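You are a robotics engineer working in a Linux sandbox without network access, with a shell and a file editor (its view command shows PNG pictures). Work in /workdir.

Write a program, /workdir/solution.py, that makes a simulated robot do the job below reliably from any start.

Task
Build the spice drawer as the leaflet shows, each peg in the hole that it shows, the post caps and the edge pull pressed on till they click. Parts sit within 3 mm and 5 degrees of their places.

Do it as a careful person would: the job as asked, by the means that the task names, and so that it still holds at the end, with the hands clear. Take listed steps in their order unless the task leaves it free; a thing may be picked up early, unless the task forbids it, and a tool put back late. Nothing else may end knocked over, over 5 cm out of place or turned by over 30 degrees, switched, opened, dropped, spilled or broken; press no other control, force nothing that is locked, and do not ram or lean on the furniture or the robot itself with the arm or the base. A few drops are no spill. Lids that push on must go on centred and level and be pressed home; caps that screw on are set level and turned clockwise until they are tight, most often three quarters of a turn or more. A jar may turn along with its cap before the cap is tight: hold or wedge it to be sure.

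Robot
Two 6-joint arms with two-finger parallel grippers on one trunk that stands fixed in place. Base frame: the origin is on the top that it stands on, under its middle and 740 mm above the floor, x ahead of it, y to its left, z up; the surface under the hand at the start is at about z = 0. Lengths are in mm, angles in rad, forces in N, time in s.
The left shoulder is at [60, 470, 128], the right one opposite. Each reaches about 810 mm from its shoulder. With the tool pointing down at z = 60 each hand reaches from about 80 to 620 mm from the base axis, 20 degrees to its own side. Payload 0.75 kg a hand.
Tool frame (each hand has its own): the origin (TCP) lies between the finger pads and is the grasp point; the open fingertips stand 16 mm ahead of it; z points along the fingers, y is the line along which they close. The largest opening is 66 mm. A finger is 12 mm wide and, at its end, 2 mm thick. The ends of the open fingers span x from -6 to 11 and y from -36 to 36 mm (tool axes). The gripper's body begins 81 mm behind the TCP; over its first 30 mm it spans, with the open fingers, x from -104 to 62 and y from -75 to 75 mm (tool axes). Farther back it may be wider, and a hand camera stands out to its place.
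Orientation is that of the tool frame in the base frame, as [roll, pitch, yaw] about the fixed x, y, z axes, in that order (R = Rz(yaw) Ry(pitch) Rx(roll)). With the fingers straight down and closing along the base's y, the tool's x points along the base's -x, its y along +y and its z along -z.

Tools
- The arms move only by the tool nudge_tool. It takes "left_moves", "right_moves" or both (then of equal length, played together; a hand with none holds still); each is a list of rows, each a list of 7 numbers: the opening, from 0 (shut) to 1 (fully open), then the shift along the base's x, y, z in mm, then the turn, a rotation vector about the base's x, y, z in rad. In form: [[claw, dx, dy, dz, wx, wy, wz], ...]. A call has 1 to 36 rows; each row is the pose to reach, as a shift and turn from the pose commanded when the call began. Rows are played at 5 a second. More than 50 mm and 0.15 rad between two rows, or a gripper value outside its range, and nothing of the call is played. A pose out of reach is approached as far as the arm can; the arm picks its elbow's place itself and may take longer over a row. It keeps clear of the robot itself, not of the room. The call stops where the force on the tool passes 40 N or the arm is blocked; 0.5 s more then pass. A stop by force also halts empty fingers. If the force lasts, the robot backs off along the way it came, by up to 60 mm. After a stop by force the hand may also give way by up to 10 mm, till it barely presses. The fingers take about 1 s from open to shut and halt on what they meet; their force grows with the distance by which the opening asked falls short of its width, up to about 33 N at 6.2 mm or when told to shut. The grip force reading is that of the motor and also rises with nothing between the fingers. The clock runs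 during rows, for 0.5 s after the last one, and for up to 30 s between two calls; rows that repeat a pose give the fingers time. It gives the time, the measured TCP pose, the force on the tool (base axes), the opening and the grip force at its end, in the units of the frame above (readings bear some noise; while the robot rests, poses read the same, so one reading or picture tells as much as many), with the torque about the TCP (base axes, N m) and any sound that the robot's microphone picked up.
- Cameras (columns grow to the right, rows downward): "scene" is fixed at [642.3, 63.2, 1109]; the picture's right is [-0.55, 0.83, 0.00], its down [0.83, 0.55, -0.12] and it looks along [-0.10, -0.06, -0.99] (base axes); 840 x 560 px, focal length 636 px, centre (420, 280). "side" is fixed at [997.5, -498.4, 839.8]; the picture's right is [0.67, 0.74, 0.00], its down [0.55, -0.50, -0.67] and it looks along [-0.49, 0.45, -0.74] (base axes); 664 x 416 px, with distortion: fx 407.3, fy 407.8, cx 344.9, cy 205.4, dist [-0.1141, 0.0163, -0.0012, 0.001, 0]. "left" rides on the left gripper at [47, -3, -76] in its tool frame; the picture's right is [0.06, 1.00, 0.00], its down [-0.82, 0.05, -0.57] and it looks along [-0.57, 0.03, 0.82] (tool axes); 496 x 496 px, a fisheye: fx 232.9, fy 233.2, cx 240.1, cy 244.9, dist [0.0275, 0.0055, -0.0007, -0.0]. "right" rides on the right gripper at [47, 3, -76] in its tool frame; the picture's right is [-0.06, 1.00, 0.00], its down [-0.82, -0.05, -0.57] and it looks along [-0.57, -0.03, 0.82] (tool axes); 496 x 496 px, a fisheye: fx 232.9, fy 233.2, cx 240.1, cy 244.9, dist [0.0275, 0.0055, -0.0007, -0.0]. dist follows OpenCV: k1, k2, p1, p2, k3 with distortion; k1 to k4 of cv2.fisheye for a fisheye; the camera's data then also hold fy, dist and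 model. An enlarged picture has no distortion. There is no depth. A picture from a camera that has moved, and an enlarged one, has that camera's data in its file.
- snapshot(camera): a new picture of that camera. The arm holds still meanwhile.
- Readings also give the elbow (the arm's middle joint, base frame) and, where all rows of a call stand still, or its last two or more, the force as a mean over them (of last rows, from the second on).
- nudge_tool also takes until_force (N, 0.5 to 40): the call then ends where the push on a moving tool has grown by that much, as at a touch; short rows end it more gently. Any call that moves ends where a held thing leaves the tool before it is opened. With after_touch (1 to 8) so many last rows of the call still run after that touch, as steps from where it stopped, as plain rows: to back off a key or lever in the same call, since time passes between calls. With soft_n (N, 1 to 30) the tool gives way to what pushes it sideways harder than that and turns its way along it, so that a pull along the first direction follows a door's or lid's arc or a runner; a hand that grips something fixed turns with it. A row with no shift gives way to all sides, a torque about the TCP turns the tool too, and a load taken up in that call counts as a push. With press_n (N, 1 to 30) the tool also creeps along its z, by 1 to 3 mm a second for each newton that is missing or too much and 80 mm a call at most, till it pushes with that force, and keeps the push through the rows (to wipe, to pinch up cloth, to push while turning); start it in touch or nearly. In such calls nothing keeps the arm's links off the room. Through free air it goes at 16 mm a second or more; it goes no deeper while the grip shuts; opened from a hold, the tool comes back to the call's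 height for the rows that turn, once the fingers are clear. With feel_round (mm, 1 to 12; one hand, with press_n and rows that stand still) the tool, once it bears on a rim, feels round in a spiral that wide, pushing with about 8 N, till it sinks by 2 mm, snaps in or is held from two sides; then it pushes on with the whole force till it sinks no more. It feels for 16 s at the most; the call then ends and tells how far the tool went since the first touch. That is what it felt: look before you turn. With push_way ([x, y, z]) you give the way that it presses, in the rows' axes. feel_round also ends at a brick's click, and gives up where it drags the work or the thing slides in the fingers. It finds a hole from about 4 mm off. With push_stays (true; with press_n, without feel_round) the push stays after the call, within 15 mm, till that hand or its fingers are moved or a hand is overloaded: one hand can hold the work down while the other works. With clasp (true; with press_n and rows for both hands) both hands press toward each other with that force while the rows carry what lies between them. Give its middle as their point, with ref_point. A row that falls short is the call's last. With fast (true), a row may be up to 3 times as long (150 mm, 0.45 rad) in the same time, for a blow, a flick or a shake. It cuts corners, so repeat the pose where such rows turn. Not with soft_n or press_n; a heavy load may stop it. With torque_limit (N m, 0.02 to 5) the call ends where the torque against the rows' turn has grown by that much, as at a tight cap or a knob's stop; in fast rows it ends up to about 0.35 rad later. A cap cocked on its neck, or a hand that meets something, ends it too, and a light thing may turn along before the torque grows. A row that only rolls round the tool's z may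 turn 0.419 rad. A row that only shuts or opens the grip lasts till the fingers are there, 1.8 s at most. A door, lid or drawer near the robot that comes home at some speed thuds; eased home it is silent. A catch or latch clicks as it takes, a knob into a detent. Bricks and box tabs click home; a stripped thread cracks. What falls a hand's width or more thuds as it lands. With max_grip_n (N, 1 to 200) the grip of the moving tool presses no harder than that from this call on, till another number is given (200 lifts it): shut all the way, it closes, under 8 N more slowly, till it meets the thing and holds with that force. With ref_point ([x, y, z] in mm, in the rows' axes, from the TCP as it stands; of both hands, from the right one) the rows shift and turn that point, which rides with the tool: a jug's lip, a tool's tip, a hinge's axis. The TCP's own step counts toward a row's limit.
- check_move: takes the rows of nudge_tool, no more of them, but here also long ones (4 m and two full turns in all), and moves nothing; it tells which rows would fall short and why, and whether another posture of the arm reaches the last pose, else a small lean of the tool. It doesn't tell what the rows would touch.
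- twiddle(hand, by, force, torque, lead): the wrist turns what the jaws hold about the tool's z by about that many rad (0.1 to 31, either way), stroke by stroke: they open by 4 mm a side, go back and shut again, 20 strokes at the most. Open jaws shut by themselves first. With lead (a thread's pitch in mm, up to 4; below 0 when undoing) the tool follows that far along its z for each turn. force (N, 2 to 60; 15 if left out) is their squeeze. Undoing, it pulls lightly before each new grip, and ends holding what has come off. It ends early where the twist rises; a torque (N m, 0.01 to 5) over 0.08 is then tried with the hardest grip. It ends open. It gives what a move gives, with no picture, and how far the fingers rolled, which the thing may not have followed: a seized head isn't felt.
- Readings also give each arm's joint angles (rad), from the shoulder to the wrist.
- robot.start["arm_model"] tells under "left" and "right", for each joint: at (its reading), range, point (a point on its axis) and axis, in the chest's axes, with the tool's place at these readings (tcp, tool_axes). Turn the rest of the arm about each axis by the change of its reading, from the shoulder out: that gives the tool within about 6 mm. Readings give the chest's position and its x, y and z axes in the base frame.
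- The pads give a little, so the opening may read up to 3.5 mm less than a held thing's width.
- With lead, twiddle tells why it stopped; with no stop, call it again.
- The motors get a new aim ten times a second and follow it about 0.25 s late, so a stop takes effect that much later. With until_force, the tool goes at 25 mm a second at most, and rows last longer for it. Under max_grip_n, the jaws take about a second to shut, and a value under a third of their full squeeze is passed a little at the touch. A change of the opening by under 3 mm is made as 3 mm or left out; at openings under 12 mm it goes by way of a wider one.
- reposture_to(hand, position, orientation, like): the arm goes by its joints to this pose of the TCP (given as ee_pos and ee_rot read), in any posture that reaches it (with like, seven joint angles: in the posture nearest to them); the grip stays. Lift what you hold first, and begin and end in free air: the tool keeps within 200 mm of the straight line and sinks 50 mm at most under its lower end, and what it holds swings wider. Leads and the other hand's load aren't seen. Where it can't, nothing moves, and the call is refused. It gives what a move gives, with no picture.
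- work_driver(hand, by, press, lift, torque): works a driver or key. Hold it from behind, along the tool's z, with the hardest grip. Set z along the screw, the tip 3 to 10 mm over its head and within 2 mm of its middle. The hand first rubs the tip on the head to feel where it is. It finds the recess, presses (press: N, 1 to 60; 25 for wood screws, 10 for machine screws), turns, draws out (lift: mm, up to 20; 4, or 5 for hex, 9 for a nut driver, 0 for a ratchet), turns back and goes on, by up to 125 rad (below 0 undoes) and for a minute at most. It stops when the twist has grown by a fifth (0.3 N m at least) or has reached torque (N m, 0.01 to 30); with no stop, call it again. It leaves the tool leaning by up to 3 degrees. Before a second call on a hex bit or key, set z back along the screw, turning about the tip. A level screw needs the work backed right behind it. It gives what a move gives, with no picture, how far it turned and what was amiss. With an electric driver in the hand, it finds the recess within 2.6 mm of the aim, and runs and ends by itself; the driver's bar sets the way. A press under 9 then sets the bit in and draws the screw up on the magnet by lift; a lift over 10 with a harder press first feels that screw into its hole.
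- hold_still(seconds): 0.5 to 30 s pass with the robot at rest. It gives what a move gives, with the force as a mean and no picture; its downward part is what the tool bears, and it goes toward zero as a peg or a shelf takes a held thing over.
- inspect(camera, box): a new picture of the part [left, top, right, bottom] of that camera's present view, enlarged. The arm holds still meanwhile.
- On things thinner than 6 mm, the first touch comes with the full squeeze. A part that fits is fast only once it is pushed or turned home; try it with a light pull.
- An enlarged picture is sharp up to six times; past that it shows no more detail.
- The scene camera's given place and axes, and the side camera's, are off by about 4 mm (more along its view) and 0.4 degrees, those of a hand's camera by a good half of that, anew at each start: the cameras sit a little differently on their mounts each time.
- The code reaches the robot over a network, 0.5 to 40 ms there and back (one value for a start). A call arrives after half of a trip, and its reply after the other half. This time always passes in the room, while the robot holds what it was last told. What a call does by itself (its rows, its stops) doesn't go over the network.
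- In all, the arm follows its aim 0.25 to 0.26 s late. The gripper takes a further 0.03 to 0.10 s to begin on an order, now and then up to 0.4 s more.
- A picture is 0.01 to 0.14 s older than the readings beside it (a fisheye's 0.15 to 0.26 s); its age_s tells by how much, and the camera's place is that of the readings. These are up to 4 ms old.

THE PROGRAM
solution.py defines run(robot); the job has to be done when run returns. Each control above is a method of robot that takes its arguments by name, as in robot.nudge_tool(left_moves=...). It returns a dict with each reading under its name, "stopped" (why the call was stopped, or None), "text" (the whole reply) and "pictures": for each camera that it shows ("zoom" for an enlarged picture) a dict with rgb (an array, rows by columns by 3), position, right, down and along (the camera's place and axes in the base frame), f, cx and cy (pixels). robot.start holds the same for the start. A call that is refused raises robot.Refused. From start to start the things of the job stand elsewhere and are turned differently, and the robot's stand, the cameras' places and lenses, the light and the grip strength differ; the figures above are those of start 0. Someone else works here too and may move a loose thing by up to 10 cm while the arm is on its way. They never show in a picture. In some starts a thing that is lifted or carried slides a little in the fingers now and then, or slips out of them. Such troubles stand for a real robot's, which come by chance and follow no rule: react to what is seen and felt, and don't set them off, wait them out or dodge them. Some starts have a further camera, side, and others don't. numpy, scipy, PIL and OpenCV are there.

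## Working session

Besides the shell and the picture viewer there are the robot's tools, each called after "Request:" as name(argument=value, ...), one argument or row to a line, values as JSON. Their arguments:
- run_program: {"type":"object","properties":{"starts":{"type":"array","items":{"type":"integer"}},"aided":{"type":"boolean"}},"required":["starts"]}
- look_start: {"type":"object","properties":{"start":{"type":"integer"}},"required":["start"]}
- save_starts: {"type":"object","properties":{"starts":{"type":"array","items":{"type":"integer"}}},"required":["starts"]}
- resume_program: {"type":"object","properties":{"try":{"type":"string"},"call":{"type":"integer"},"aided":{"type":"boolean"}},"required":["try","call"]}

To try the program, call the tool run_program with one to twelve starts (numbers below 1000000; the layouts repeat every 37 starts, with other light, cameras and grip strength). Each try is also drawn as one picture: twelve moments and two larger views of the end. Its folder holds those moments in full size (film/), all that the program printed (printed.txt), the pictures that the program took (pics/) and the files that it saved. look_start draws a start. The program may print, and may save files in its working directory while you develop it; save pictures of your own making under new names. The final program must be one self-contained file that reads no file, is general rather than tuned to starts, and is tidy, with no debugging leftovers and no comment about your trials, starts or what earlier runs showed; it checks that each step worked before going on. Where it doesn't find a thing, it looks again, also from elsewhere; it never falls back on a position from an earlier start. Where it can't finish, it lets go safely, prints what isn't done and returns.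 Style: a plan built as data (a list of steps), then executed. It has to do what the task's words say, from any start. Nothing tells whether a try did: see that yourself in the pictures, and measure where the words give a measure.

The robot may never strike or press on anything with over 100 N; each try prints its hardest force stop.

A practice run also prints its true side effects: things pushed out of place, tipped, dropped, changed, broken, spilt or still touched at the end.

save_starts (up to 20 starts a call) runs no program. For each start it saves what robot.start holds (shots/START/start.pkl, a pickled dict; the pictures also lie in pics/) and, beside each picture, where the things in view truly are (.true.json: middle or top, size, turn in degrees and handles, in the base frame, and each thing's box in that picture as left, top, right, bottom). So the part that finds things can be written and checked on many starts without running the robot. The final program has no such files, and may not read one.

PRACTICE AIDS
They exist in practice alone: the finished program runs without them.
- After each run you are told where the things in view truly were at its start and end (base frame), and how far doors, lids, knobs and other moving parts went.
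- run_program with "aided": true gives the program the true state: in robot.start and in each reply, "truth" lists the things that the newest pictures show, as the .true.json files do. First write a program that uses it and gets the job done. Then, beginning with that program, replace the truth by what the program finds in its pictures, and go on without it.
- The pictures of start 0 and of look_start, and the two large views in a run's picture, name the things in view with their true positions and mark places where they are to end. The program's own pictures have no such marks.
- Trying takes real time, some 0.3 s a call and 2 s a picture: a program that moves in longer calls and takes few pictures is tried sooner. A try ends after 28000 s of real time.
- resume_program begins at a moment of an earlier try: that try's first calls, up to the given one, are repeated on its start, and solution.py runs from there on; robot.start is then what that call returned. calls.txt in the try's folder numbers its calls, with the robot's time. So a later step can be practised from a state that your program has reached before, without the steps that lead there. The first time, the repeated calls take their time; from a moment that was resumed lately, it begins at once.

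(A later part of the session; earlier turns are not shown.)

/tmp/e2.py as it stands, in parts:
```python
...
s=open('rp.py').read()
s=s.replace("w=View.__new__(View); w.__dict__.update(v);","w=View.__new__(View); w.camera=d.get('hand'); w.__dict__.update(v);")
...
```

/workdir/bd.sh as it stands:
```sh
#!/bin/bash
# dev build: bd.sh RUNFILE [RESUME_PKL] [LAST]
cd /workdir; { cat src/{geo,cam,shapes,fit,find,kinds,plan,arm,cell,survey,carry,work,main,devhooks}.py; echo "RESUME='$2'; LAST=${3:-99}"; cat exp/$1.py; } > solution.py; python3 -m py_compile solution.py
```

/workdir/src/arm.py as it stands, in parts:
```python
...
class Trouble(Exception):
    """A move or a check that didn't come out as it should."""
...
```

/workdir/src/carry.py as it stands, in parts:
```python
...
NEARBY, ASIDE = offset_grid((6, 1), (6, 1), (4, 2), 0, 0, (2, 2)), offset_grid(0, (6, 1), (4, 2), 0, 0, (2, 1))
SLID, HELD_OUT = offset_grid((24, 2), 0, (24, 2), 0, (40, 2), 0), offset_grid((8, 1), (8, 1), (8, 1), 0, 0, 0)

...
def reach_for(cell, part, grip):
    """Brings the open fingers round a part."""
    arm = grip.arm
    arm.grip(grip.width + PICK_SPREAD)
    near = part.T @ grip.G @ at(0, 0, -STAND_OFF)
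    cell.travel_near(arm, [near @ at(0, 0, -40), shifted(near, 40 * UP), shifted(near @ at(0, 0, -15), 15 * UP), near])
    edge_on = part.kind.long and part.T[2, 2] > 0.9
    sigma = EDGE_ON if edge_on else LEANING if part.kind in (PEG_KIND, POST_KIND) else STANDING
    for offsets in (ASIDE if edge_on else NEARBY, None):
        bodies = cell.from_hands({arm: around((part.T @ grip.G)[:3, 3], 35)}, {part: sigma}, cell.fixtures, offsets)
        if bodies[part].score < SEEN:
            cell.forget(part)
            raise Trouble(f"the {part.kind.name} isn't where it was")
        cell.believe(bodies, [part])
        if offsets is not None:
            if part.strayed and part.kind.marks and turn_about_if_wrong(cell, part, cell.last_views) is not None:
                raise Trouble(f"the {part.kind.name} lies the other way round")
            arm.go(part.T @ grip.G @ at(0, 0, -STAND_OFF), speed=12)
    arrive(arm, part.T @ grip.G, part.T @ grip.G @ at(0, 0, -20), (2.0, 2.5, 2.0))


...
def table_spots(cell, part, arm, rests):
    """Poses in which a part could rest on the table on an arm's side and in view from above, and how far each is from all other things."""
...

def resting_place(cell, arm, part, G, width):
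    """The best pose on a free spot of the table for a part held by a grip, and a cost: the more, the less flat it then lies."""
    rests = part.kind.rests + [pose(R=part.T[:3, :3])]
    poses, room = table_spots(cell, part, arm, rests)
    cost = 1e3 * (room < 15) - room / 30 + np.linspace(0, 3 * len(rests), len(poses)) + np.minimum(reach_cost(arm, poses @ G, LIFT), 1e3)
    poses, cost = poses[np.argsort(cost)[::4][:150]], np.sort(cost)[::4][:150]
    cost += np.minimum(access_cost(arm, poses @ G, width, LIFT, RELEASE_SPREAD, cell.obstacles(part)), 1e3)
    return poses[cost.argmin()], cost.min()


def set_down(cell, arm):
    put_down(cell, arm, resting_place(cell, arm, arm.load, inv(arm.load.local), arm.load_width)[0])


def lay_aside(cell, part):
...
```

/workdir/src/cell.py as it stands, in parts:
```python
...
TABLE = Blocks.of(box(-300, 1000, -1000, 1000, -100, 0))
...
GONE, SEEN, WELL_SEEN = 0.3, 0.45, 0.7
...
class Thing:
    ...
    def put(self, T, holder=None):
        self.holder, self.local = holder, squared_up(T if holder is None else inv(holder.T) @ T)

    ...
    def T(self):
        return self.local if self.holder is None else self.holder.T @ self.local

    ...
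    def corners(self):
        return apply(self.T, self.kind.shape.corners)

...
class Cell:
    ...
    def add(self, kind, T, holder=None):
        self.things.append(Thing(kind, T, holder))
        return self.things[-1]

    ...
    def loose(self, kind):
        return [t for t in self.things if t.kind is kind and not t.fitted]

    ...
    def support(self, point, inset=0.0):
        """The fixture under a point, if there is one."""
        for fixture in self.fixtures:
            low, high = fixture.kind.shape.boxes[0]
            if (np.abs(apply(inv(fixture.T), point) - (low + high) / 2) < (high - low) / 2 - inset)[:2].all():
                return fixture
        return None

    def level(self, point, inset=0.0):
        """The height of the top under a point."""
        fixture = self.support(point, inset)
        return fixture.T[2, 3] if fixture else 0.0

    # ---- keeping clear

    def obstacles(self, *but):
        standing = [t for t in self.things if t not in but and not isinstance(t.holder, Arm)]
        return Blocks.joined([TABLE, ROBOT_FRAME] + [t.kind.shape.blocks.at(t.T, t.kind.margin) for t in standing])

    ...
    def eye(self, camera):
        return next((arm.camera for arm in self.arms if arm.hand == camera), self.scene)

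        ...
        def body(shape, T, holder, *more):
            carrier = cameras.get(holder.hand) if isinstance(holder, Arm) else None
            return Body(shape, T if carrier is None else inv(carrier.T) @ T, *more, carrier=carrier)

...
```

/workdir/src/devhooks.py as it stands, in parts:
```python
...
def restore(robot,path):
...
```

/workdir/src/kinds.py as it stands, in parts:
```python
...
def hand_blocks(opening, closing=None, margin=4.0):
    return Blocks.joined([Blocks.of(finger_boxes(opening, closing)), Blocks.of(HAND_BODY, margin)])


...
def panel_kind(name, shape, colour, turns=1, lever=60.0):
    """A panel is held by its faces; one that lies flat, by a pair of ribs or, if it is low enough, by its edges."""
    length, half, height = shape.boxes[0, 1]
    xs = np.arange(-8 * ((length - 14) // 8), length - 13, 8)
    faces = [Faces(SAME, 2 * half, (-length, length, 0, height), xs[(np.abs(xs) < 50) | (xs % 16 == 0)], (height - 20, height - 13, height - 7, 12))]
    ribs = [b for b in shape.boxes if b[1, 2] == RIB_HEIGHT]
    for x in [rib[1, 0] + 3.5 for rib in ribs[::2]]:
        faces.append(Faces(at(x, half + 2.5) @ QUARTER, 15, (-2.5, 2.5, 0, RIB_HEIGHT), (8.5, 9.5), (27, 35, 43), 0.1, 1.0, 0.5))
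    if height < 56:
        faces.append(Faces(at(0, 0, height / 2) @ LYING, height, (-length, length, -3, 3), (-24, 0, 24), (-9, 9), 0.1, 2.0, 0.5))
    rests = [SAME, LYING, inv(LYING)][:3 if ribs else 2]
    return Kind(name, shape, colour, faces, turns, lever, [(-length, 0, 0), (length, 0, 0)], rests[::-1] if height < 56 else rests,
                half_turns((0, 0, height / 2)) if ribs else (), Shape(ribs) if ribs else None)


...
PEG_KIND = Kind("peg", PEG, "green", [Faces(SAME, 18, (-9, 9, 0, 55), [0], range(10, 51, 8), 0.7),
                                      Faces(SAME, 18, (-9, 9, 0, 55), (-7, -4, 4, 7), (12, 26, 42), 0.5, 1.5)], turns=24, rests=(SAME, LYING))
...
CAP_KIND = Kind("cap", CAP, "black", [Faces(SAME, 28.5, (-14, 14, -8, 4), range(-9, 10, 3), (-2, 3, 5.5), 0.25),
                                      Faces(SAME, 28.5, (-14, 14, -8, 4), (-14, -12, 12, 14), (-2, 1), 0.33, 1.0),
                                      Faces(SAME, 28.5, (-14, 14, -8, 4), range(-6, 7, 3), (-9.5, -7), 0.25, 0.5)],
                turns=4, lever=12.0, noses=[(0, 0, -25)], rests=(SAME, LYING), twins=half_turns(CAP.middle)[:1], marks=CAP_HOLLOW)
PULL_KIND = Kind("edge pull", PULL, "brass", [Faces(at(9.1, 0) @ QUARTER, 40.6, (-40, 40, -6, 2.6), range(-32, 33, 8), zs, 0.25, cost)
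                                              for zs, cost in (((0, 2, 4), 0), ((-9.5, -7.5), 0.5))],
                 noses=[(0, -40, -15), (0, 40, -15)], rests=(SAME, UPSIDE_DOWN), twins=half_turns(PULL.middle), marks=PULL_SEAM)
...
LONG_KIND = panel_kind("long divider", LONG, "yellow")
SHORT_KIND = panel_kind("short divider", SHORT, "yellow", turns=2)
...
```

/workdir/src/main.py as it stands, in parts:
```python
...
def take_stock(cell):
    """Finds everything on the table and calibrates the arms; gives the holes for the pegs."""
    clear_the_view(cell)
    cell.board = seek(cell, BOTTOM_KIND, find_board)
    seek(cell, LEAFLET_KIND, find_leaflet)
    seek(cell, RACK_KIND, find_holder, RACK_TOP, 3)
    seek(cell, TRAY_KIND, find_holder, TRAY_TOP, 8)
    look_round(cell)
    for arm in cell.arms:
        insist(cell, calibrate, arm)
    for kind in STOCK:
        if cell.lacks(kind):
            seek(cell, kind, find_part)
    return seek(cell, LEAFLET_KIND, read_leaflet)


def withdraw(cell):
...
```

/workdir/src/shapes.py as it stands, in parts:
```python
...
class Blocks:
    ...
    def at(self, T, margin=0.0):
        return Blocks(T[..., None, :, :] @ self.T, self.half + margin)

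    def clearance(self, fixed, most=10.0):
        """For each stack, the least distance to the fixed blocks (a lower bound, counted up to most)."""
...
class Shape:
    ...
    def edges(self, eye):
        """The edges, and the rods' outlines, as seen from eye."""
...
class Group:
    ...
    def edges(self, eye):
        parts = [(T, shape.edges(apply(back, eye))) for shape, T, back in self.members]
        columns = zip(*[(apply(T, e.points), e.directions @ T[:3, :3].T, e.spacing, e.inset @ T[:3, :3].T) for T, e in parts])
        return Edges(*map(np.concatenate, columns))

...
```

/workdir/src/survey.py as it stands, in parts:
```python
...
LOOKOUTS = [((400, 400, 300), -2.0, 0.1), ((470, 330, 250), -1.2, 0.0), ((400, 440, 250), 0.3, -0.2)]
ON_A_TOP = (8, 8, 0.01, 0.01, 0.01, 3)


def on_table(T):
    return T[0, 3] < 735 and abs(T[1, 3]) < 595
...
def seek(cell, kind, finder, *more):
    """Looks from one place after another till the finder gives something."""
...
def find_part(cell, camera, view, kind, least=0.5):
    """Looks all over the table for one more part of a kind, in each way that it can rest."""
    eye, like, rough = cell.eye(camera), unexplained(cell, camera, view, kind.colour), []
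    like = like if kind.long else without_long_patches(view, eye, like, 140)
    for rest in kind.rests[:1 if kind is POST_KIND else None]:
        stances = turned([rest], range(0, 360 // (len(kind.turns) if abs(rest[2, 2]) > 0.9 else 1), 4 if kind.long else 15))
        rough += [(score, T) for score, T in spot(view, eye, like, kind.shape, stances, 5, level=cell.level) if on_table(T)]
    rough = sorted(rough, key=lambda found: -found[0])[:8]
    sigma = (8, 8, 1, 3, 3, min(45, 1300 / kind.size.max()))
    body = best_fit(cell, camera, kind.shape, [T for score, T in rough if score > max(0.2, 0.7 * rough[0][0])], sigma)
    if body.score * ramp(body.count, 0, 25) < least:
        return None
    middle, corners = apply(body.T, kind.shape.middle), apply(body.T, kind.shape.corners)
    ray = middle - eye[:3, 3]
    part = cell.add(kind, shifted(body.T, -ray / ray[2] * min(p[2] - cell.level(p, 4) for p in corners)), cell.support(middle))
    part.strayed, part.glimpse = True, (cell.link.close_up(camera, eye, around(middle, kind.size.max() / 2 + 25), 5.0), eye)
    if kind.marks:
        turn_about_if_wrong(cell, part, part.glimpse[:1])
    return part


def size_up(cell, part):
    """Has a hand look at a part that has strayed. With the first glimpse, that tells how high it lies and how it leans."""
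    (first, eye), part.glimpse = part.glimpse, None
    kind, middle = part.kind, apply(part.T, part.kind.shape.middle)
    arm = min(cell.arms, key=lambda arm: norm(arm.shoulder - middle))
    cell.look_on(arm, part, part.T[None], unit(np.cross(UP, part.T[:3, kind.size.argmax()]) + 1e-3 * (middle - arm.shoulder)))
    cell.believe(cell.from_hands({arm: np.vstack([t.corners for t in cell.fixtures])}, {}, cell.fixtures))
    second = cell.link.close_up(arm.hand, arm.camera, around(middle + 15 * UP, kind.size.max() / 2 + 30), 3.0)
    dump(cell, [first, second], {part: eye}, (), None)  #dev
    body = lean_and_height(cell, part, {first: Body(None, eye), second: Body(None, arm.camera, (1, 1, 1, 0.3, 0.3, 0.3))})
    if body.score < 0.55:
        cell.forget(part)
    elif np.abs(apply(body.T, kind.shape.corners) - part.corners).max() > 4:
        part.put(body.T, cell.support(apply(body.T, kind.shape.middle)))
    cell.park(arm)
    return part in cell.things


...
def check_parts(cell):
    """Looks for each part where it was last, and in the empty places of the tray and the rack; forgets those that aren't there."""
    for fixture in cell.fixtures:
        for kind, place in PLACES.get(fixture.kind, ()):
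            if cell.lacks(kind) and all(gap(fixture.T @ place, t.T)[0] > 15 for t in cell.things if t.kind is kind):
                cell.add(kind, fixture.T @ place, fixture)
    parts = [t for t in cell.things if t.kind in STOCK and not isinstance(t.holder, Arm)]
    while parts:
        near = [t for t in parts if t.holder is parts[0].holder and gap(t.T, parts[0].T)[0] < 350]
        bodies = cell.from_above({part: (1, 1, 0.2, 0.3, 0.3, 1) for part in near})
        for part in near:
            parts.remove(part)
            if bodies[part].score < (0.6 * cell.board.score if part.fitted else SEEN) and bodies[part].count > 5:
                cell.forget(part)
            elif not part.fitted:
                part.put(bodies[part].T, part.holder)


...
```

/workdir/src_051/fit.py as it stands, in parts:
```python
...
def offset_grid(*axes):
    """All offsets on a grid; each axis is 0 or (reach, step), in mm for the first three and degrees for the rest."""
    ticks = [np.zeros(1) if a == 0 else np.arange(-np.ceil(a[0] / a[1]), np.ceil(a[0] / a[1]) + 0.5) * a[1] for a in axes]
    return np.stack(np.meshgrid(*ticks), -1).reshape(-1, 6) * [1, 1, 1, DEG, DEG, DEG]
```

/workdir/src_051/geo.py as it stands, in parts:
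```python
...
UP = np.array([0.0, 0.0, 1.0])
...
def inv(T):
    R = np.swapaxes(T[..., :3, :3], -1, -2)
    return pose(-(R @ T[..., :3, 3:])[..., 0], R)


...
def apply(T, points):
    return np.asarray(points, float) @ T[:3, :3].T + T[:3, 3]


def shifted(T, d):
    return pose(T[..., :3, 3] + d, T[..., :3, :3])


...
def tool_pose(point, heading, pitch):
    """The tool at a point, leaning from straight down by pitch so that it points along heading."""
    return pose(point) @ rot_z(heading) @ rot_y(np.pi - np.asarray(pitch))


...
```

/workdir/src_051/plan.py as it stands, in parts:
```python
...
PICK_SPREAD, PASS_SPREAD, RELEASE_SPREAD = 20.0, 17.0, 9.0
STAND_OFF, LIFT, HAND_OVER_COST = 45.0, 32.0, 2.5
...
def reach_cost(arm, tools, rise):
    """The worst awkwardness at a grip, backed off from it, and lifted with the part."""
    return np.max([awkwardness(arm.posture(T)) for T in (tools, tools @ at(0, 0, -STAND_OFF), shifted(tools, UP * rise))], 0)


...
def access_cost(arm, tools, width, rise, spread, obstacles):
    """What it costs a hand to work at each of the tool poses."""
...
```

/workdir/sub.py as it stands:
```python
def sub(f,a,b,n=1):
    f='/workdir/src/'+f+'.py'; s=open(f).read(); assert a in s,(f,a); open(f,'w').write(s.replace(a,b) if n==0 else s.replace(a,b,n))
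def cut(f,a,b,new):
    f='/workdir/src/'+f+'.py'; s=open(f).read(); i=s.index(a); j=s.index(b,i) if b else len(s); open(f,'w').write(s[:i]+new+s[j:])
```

```bash
cd /workdir && cat > /tmp/t.py <<'EOF'
from rp import *
cell,_=restore(None,'runs/056_start90/cp_d2.pkl')
p=[t for t in cell.things if t.strayed and t.kind is SHORT_KIND][0]
print(p.T.round(3), p.corners[:,2].round(1), cell.board.T[2,3])
G,w,c=p.kind.grips; s=w>50; print(s.sum(), c[s].min())
for arm in cell.arms:
    tools=(p.T@p.kind.turns[:,None]@G[s]).reshape(-1,4,4); tools=tools[tools[:,2,2]<0.1]
    r=reach_cost(arm,tools,LIFT); room=hand_blocks(66,54).at(tools).clearance(cell.obstacles(p),8.0)
    print(arm.hand,len(tools),np.isfinite(r).sum(),room[np.isfinite(r)].max(initial=-99), room.max())
EOF
./py /tmp/t.py; sed -n 21,75p src/shapes.py
```

```text
[[  -0.2   -0.    -1.   482.1]
 [  -1.     0.     0.2 -118.7]
 [   0.     1.    -0.    25.4]
 [   0.     0.     0.     1. ]] [21.9 20.2 27.9 26.2 22.8 21.1 28.8 27.1] 22.000701222728253
356 3.033858024691358
left 356 8 -16.01246373550656 0.44527982442943603
right 356 230 0.44527982442943603 0.44527982442943603
class Blocks:
    """Boxes in space, for clearance: their poses (in a stack of n, or stacks of such) and half sizes."""

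    def __init__(self, T, half):
        self.T, self.half = T, half

    @classmethod
    def of(cls, boxes, margin=0.0):
        boxes = np.array(boxes, float).reshape(-1, 2, 3)
        return cls(pose(boxes.mean(1)), (boxes[:, 1] - boxes[:, 0]) / 2 + margin)

    @classmethod
    def joined(cls, parts):
        return cls(np.concatenate([p.T for p in parts], -3), np.concatenate([p.half for p in parts]))

    def at(self, T, margin=0.0):
        return Blocks(T[..., None, :, :] @ self.T, self.half + margin)

    def clearance(self, fixed, most=10.0):
        """For each stack, the least distance to the fixed blocks (a lower bound, counted up to most)."""
        stacks = self.T.reshape((-1, len(self.half), 4, 4))
        least, back, radius = np.full(len(stacks), most), inv(fixed.T), norm(self.half)
        for first in range(0, len(stacks), 200):
            T = stacks[first:first + 200]
            centres = (T[..., :, 3].reshape(-1, 4) @ back[:, :3].reshape(-1, 4).T).reshape(len(T), len(radius), -1, 3)
            k, i, j = np.nonzero(norm(np.maximum(np.abs(centres) - fixed.half, 0)) < radius[:, None] + most)
            R, t, a, b = back[j, :3, :3] @ T[k, i, :3, :3], centres[k, i, j], fixed.half[j], self.half[i]
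            A, one, two = np.abs(R), [1, 2, 0], [2, 0, 1]
            faces = np.maximum((np.abs(t) - a - (A * b[:, None]).sum(2)).max(1),
                               (np.abs((R * t[..., None]).sum(1)) - b - (A * a[..., None]).sum(1)).max(1))
            edges = (np.abs(t[:, two, None] * R[:, one] - t[:, one, None] * R[:, two]) - a[:, one, None] * A[:, two]
                     - a[:, two, None] * A[:, one] - b[:, None, one] * A[..., two] - b[:, None, two] * A[..., one] - 1e-3)
            np.minimum.at(least, first + k, np.maximum(faces, (edges / np.sqrt(1 + 1e-9 - R ** 2)).max((1, 2))))
        return least.reshape(self.T.shape[:-3])


@dataclass
class Edges:
    """Points on edges: their directions and spacing, and how far from the sharp corner a rounded edge shows."""
    points: np.ndarray
    directions: np.ndarray
    spacing: np.ndarray
    inset: np.ndarray


class Shape:
    """A solid of boxes, each with its edges rounded by a radius, and of upright rods (radius, z0, z1),
    with round (x, y, z, r) and square (x, y, z, half) holes. Edges below floor are left out."""

    def __init__(self, boxes=(), rods=(), round_holes=(), square_holes=(), rounding=0.0, spacing=1.0, floor=-np.inf):
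        self.boxes, self.rods = np.array(boxes, float).reshape(-1, 2, 3), list(rods)
        self.spacing, self.floor = spacing, floor
        lines = list(self._box_edges(np.broadcast_to(rounding, len(self.boxes))))
        for x, y, z, r in list(round_holes) + [(0, 0, z, r) for r, z0, z1 in rods for z in (z0, z1)]:
            a = np.arange(0, 2 * np.pi, min(spacing / r, 0.4))
```

```bash
cd /workdir && cat > /tmp/e.py <<'EOF'
from sub import *
sub('survey','''    middle, corners = apply(body.T, kind.shape.middle), apply(body.T, kind.shape.corners)
    ray = middle - eye[:3, 3]
    part = cell.add(kind, shifted(body.T, -ray / ray[2] * min(p[2] - cell.level(p, 4) for p in corners)), cell.support(middle))
''','''    middle = apply(body.T, kind.shape.middle)
    ray = middle - eye[:3, 3]
    part = cell.add(kind, shifted(body.T, -ray / ray[2] * cell.height(kind.shape, body.T)), cell.support(middle))
''')
sub('survey','''.max() > 4:
        part.put(body.T, cell.support(apply(body.T, kind.shape.middle)))''','''.max() > 5:
        part.put(shifted(body.T, -UP * np.clip(cell.height(kind.shape, body.T), -3, 0)), cell.support(apply(body.T, kind.shape.middle)))''')
sub('cell','''    def level(self, point, inset=0.0):
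        """The height of the top under a point."""
        fixture = self.support(point, inset)
        return fixture.T[2, 3] if fixture else 0.0
''','''    def level(self, point, inset=0.0):
        """The height of the top under a point."""
        fixture = self.support(point, inset)
        return fixture.T[2, 3] if fixture else 0.0

    def height(self, shape, T):
        """How far a shape at T is over the tops under its corners."""
        return min(corner[2] - self.level(corner, 4) for corner in apply(T, shape.corners))
''')
sub('survey','''            if bodies[part].score < (0.6 * cell.board.score if part.fitted else SEEN) and bodies[part].count > 5:
''','''            least = 0.6 * cell.board.score if part.fitted else PULL_OR_ITS_REST if part.kind is PULL_KIND else SEEN
            if bodies[part].score < least and bodies[part].count > 5:
''')
sub('survey','''ON_A_TOP = (8, 8, 0.01, 0.01, 0.01, 3)
''','''ON_A_TOP = (8, 8, 0.01, 0.01, 0.01, 3)
# From above, the bare rest on which the pull lies has half of the pull's edges.
PULL_OR_ITS_REST = 0.63
''')
sub('kinds','(-24, 0, 24), (-9, 9), 0.1, 2.0, 0.5','(-24, 0, 24), (-10.5, -9, 9, 10.5), 0.1, 2.0, 0.5')
cut('carry','def resting_place','def set_down','''def resting_place(cell, arm, part, G, width):
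    """The best pose on a free spot of the table for a part held by a grip, and its cost.
    Where the hand would touch the table first, the pose is that much higher."""
    rests = part.kind.rests + [tool_pose((0, 0, 0), 0, 0.5) @ inv(G)]
    poses, room = table_spots(cell, part, arm, rests)
    drop = 2 - hand_blocks(width + RELEASE_SPREAD).at(poses @ G).clearance(TABLE, 2.0)
    poses = shifted(poses, drop[:, None] * UP)
    cost = 1e3 * (room < 15) - room / 30 + drop / 2 + np.linspace(0, 3 * len(rests), len(poses)) + np.minimum(reach_cost(arm, poses @ G, LIFT), 1e3)
    poses, cost = poses[np.argsort(cost)[::4][:150]], np.sort(cost)[::4][:150]
    cost += np.minimum(access_cost(arm, poses @ G, width, LIFT, RELEASE_SPREAD, cell.obstacles(part)), 1e3)
    return poses[cost.argmin()], cost.min()


''')
sub('main','''            seek(cell, kind, find_part)
    return seek''','''            seek(cell, kind, find_part)
    for peg in cell.loose(PEG_KIND):
        peg.glimpse = None if peg.T[2, 2] > 0.99 else peg.glimpse
    return seek''')
sub('carry','SLID, HELD_OUT = offset_grid((24, 2), 0, (24, 2), 0, (40, 2), 0)','SLID, HELD_OUT = offset_grid((24, 2), 0, (24, 2), 0, (40, 2), 0)')
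EOF
./py /tmp/e.py; grep -n "DROP peg" -A42 runs/056_start100/log.txt | grep -v "above\|follow\|fit scene" | cut -c1-200 | head -30;  grep -n "DROP peg" -A42 runs/056_start100/log.txt | grep  "fit scene" | tail -5
```

```text
152:DROP peg left [470.4  64.6  94.4] call 174
153-   miss l [-0.7  0.4 -4.7] [-0.  4.  7. -1. -5. -1.]
154-TROUBLE dropped on purpose call 177
155-  #67 at the trouble
169- route 0.0 [284.5 493.  293.4] [('l', array([ 0. ,  0.5, 30.2]), 'h-90 p0.39 r0')]
170-   miss l [ 2.9 -0.1  3.7] [  5.  -0. -10.  -4.   2.   4.]
171-  watch 4.4 [ -45.7 -161.    36.1] y [ 0.9  0.4 -0. ]
172-  #76 hand l r drawer 0.84/1039 peg 0.38/292 [-1.9 -0.   0.9  0.7 -2.7  0. ] err[-7.1  0.9 41.3] caml [ 0.1 -0.2  0.9  0.   0.  -0. ] camr [ 0.3 -0.5 -0.8  0.1 -0.1 -0.1]
173-TROUBLE the peg can't be made out in the fingers call 196
174-  #77 at the trouble
188- route 0.0 [284.9 495.1 290.9] [('l', array([ 0. ,  0.5, 30.2]), 'h-90 p0.39 r0')]
189-  watch 4.4 [ -54.6 -194.4   90.5] y [ 0.9  0.4 -0. ]
190-  #86 hand l r drawer 0.82/1041 peg 0.45/328 [ 4.2 -0.2 13.3 -0.3  2.7 -0. ] err[-4.5 -5.9 54.1] caml [ 0.6  0.6  0.5  0.1 -0.1 -0.1] camr [ 0.4 -0.4 -0.6 -0.1 -0.  -0.1]
191-TROUBLE the peg can't be made out in the fingers call 216
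192-  #87 at the trouble
177-  #79 fit scene 0.84/2497 [ 520.1 -335.3    9.     0.     0.     0.2]
179-  #80 fit scene 0.87/1649 [502.6 275.8  19.   -0.    0.    0.2]
184-  #84 fit scene 0.96/774 [505.6 -27.4  22.   -0.    0.  -21.2]
186-  #85 fit scene 0.88/1646 [502.6 275.9  19.   -0.    0.    0.2]
193-  #88 fit scene 0.96/774 [505.6 -27.4  22.   -0.    0.  -21.2]
```

```bash
cd /workdir && cat > /tmp/e.py <<'EOF'
from sub import *
sub('carry','''    if bodies[part].score < SEEN:
        raise Trouble(f"the {part.kind.name} can't be made out in the fingers")
''','''    before, part.score = part.score, bodies[part].score
    if part.score < SEEN:
        raise (NoWay if before < SEEN else Trouble)(f"the {part.kind.name} can't be made out in the fingers")
''')
EOF
./py /tmp/e.py; cat > /tmp/t.py <<'EOF'
from rp import *
cell,_=restore(None,'runs/056_start90/cp_d2.pkl')
import time
for kind in (CAP_KIND,PEG_KIND,PULL_KIND,LONG_KIND):
    p=[t for t in cell.things if t.kind is kind][0]; G,w,c=kind.grips
    for i in np.random.default_rng(0).integers(0,len(G),4):
        t=time.time(); T,cost=resting_place(cell,cell.arms[0],p,G[i],w[i]); print(kind.name,G[i][:3,2],T[:3,3],T[2,:3],'%.1f'%cost,'%.2fs'%(time.time()-t))
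EOF
./py /tmp/t.py; rm -rf src_057; cp -r src src_057; ./bd.sh run "" 99
```

```text
cap [0.5 0.  0.9] [249.3 253.8  14.3] [-0.9  0.  -0.5] 5.7 0.12s
cap [ 0.5  0.  -0.9] [260.  300.   16.2] [0. 0. 1.] 3.8 0.11s
cap [0.9 0.  0.4] [258.1 258.9  20.2] [-0.6 -0.  -0.8] 9.8 0.11s
cap [ 1.   0.  -0.1] [259.6 259.8  16.3] [-0.8  0.   0.6] 4.6 0.11s
peg [-0.9  0.   0.5] [280.4 335.3  19. ] [ 1. -0. -0.] 10.2 0.12s
peg [0.3 0.  1. ] [277.1 269.9  44.9] [-0.7  0.  -0.7] 4.4 0.15s
peg [-1.   0.   0.3] [267.7 264.4   8.6] [ 1.  -0.   0.2] 4.5 0.14s
peg [ 1.   0.  -0.3] [260.  300.   11.2] [0. 0. 1.] -0.5 0.14s
edge pull [ 0.   0.8 -0.6] [258.5 279.2  25.1] [-0.  -0.4  0.9] 4.7 0.25s
edge pull [-0.  -0.9 -0.5] [254.3 308.3  40.2] [0. 1. 0.] 4.7 0.24s
edge pull [ 0.   0.1 -1. ] [260.  260.    9.8] [0. 0. 1.] -0.7 0.26s
edge pull [-0.  -0.5 -0.9] [260.  260.   12.2] [0. 0. 1.] 0.8 0.23s
long divider [-0.6 -0.8  0. ] [247.2 331.9  26.6] [ 0.2  1.  -0. ] 13.5 0.31s
long divider [-0.9  0.   0.5] [271.1 266.4 103.2] [ 1. -0. -0.] 7.4 0.28s
long divider [1.  0.  0.3] [203.7 227.5 111.1] [-0.7 -0.  -0.7] 7.4 0.26s
long divider [-0.7  0.   0.7] [195.8 223.   80.5] [ 0.3  0.  -1. ] 7.4 0.27s
```

```bash
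cd /workdir && cat > /tmp/e.py <<'EOF'
from sub import *
sub('carry','''    cost = 1e3 * (room < 15) - room / 30 + drop / 2 + np.linspace(0, 3 * len(rests), len(poses)) + np.minimum(reach_cost(arm, poses @ G, LIFT), 1e3)
''','''    rank = np.argmax(poses[:, 2, :3] @ np.array(rests)[:, 2, :3].T, 1)
    cost = 3 * rank + 10 * (rank == len(part.kind.rests)) + 1e3 * (room < 15) - room / 30 + drop / 2 + np.minimum(reach_cost(arm, poses @ G, LIFT), 1e3)
''')
EOF
./py /tmp/e.py; ./py /tmp/t.py | tail -9; rm -rf src_057; cp -r src src_057; ./bd.sh run "" 99
```

```text
peg [ 1.   0.  -0.3] [380.  500.   11.2] [0. 0. 1.] -2.3 0.13s
edge pull [ 0.   0.8 -0.6] [540. 500.  21.] [0. 0. 1.] 4.4 0.24s
edge pull [-0.  -0.9 -0.5] [254.3 468.3  40.2] [0. 1. 0.] 13.7 0.23s
edge pull [ 0.   0.1 -1. ] [260.  380.    9.8] [0. 0. 1.] -1.6 0.22s
edge pull [-0.  -0.5 -0.9] [340.  460.   12.2] [0. 0. 1.] -0.0 0.24s
long divider [-0.6 -0.8  0. ] [300.  420.   23.1] [0. 1. 0.] 11.8 0.29s
long divider [-0.9  0.   0.5] [300.  487.2 103.2] [ 1. -0. -0.] 16.7 0.28s
long divider [1.  0.  0.3] [436.3 532.5 111.1] [-0.7 -0.  -0.7] 16.7 0.29s
long divider [-0.7  0.   0.7] [260.  414.1  80.5] [ 0.3  0.  -1. ] 16.7 0.28s
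```

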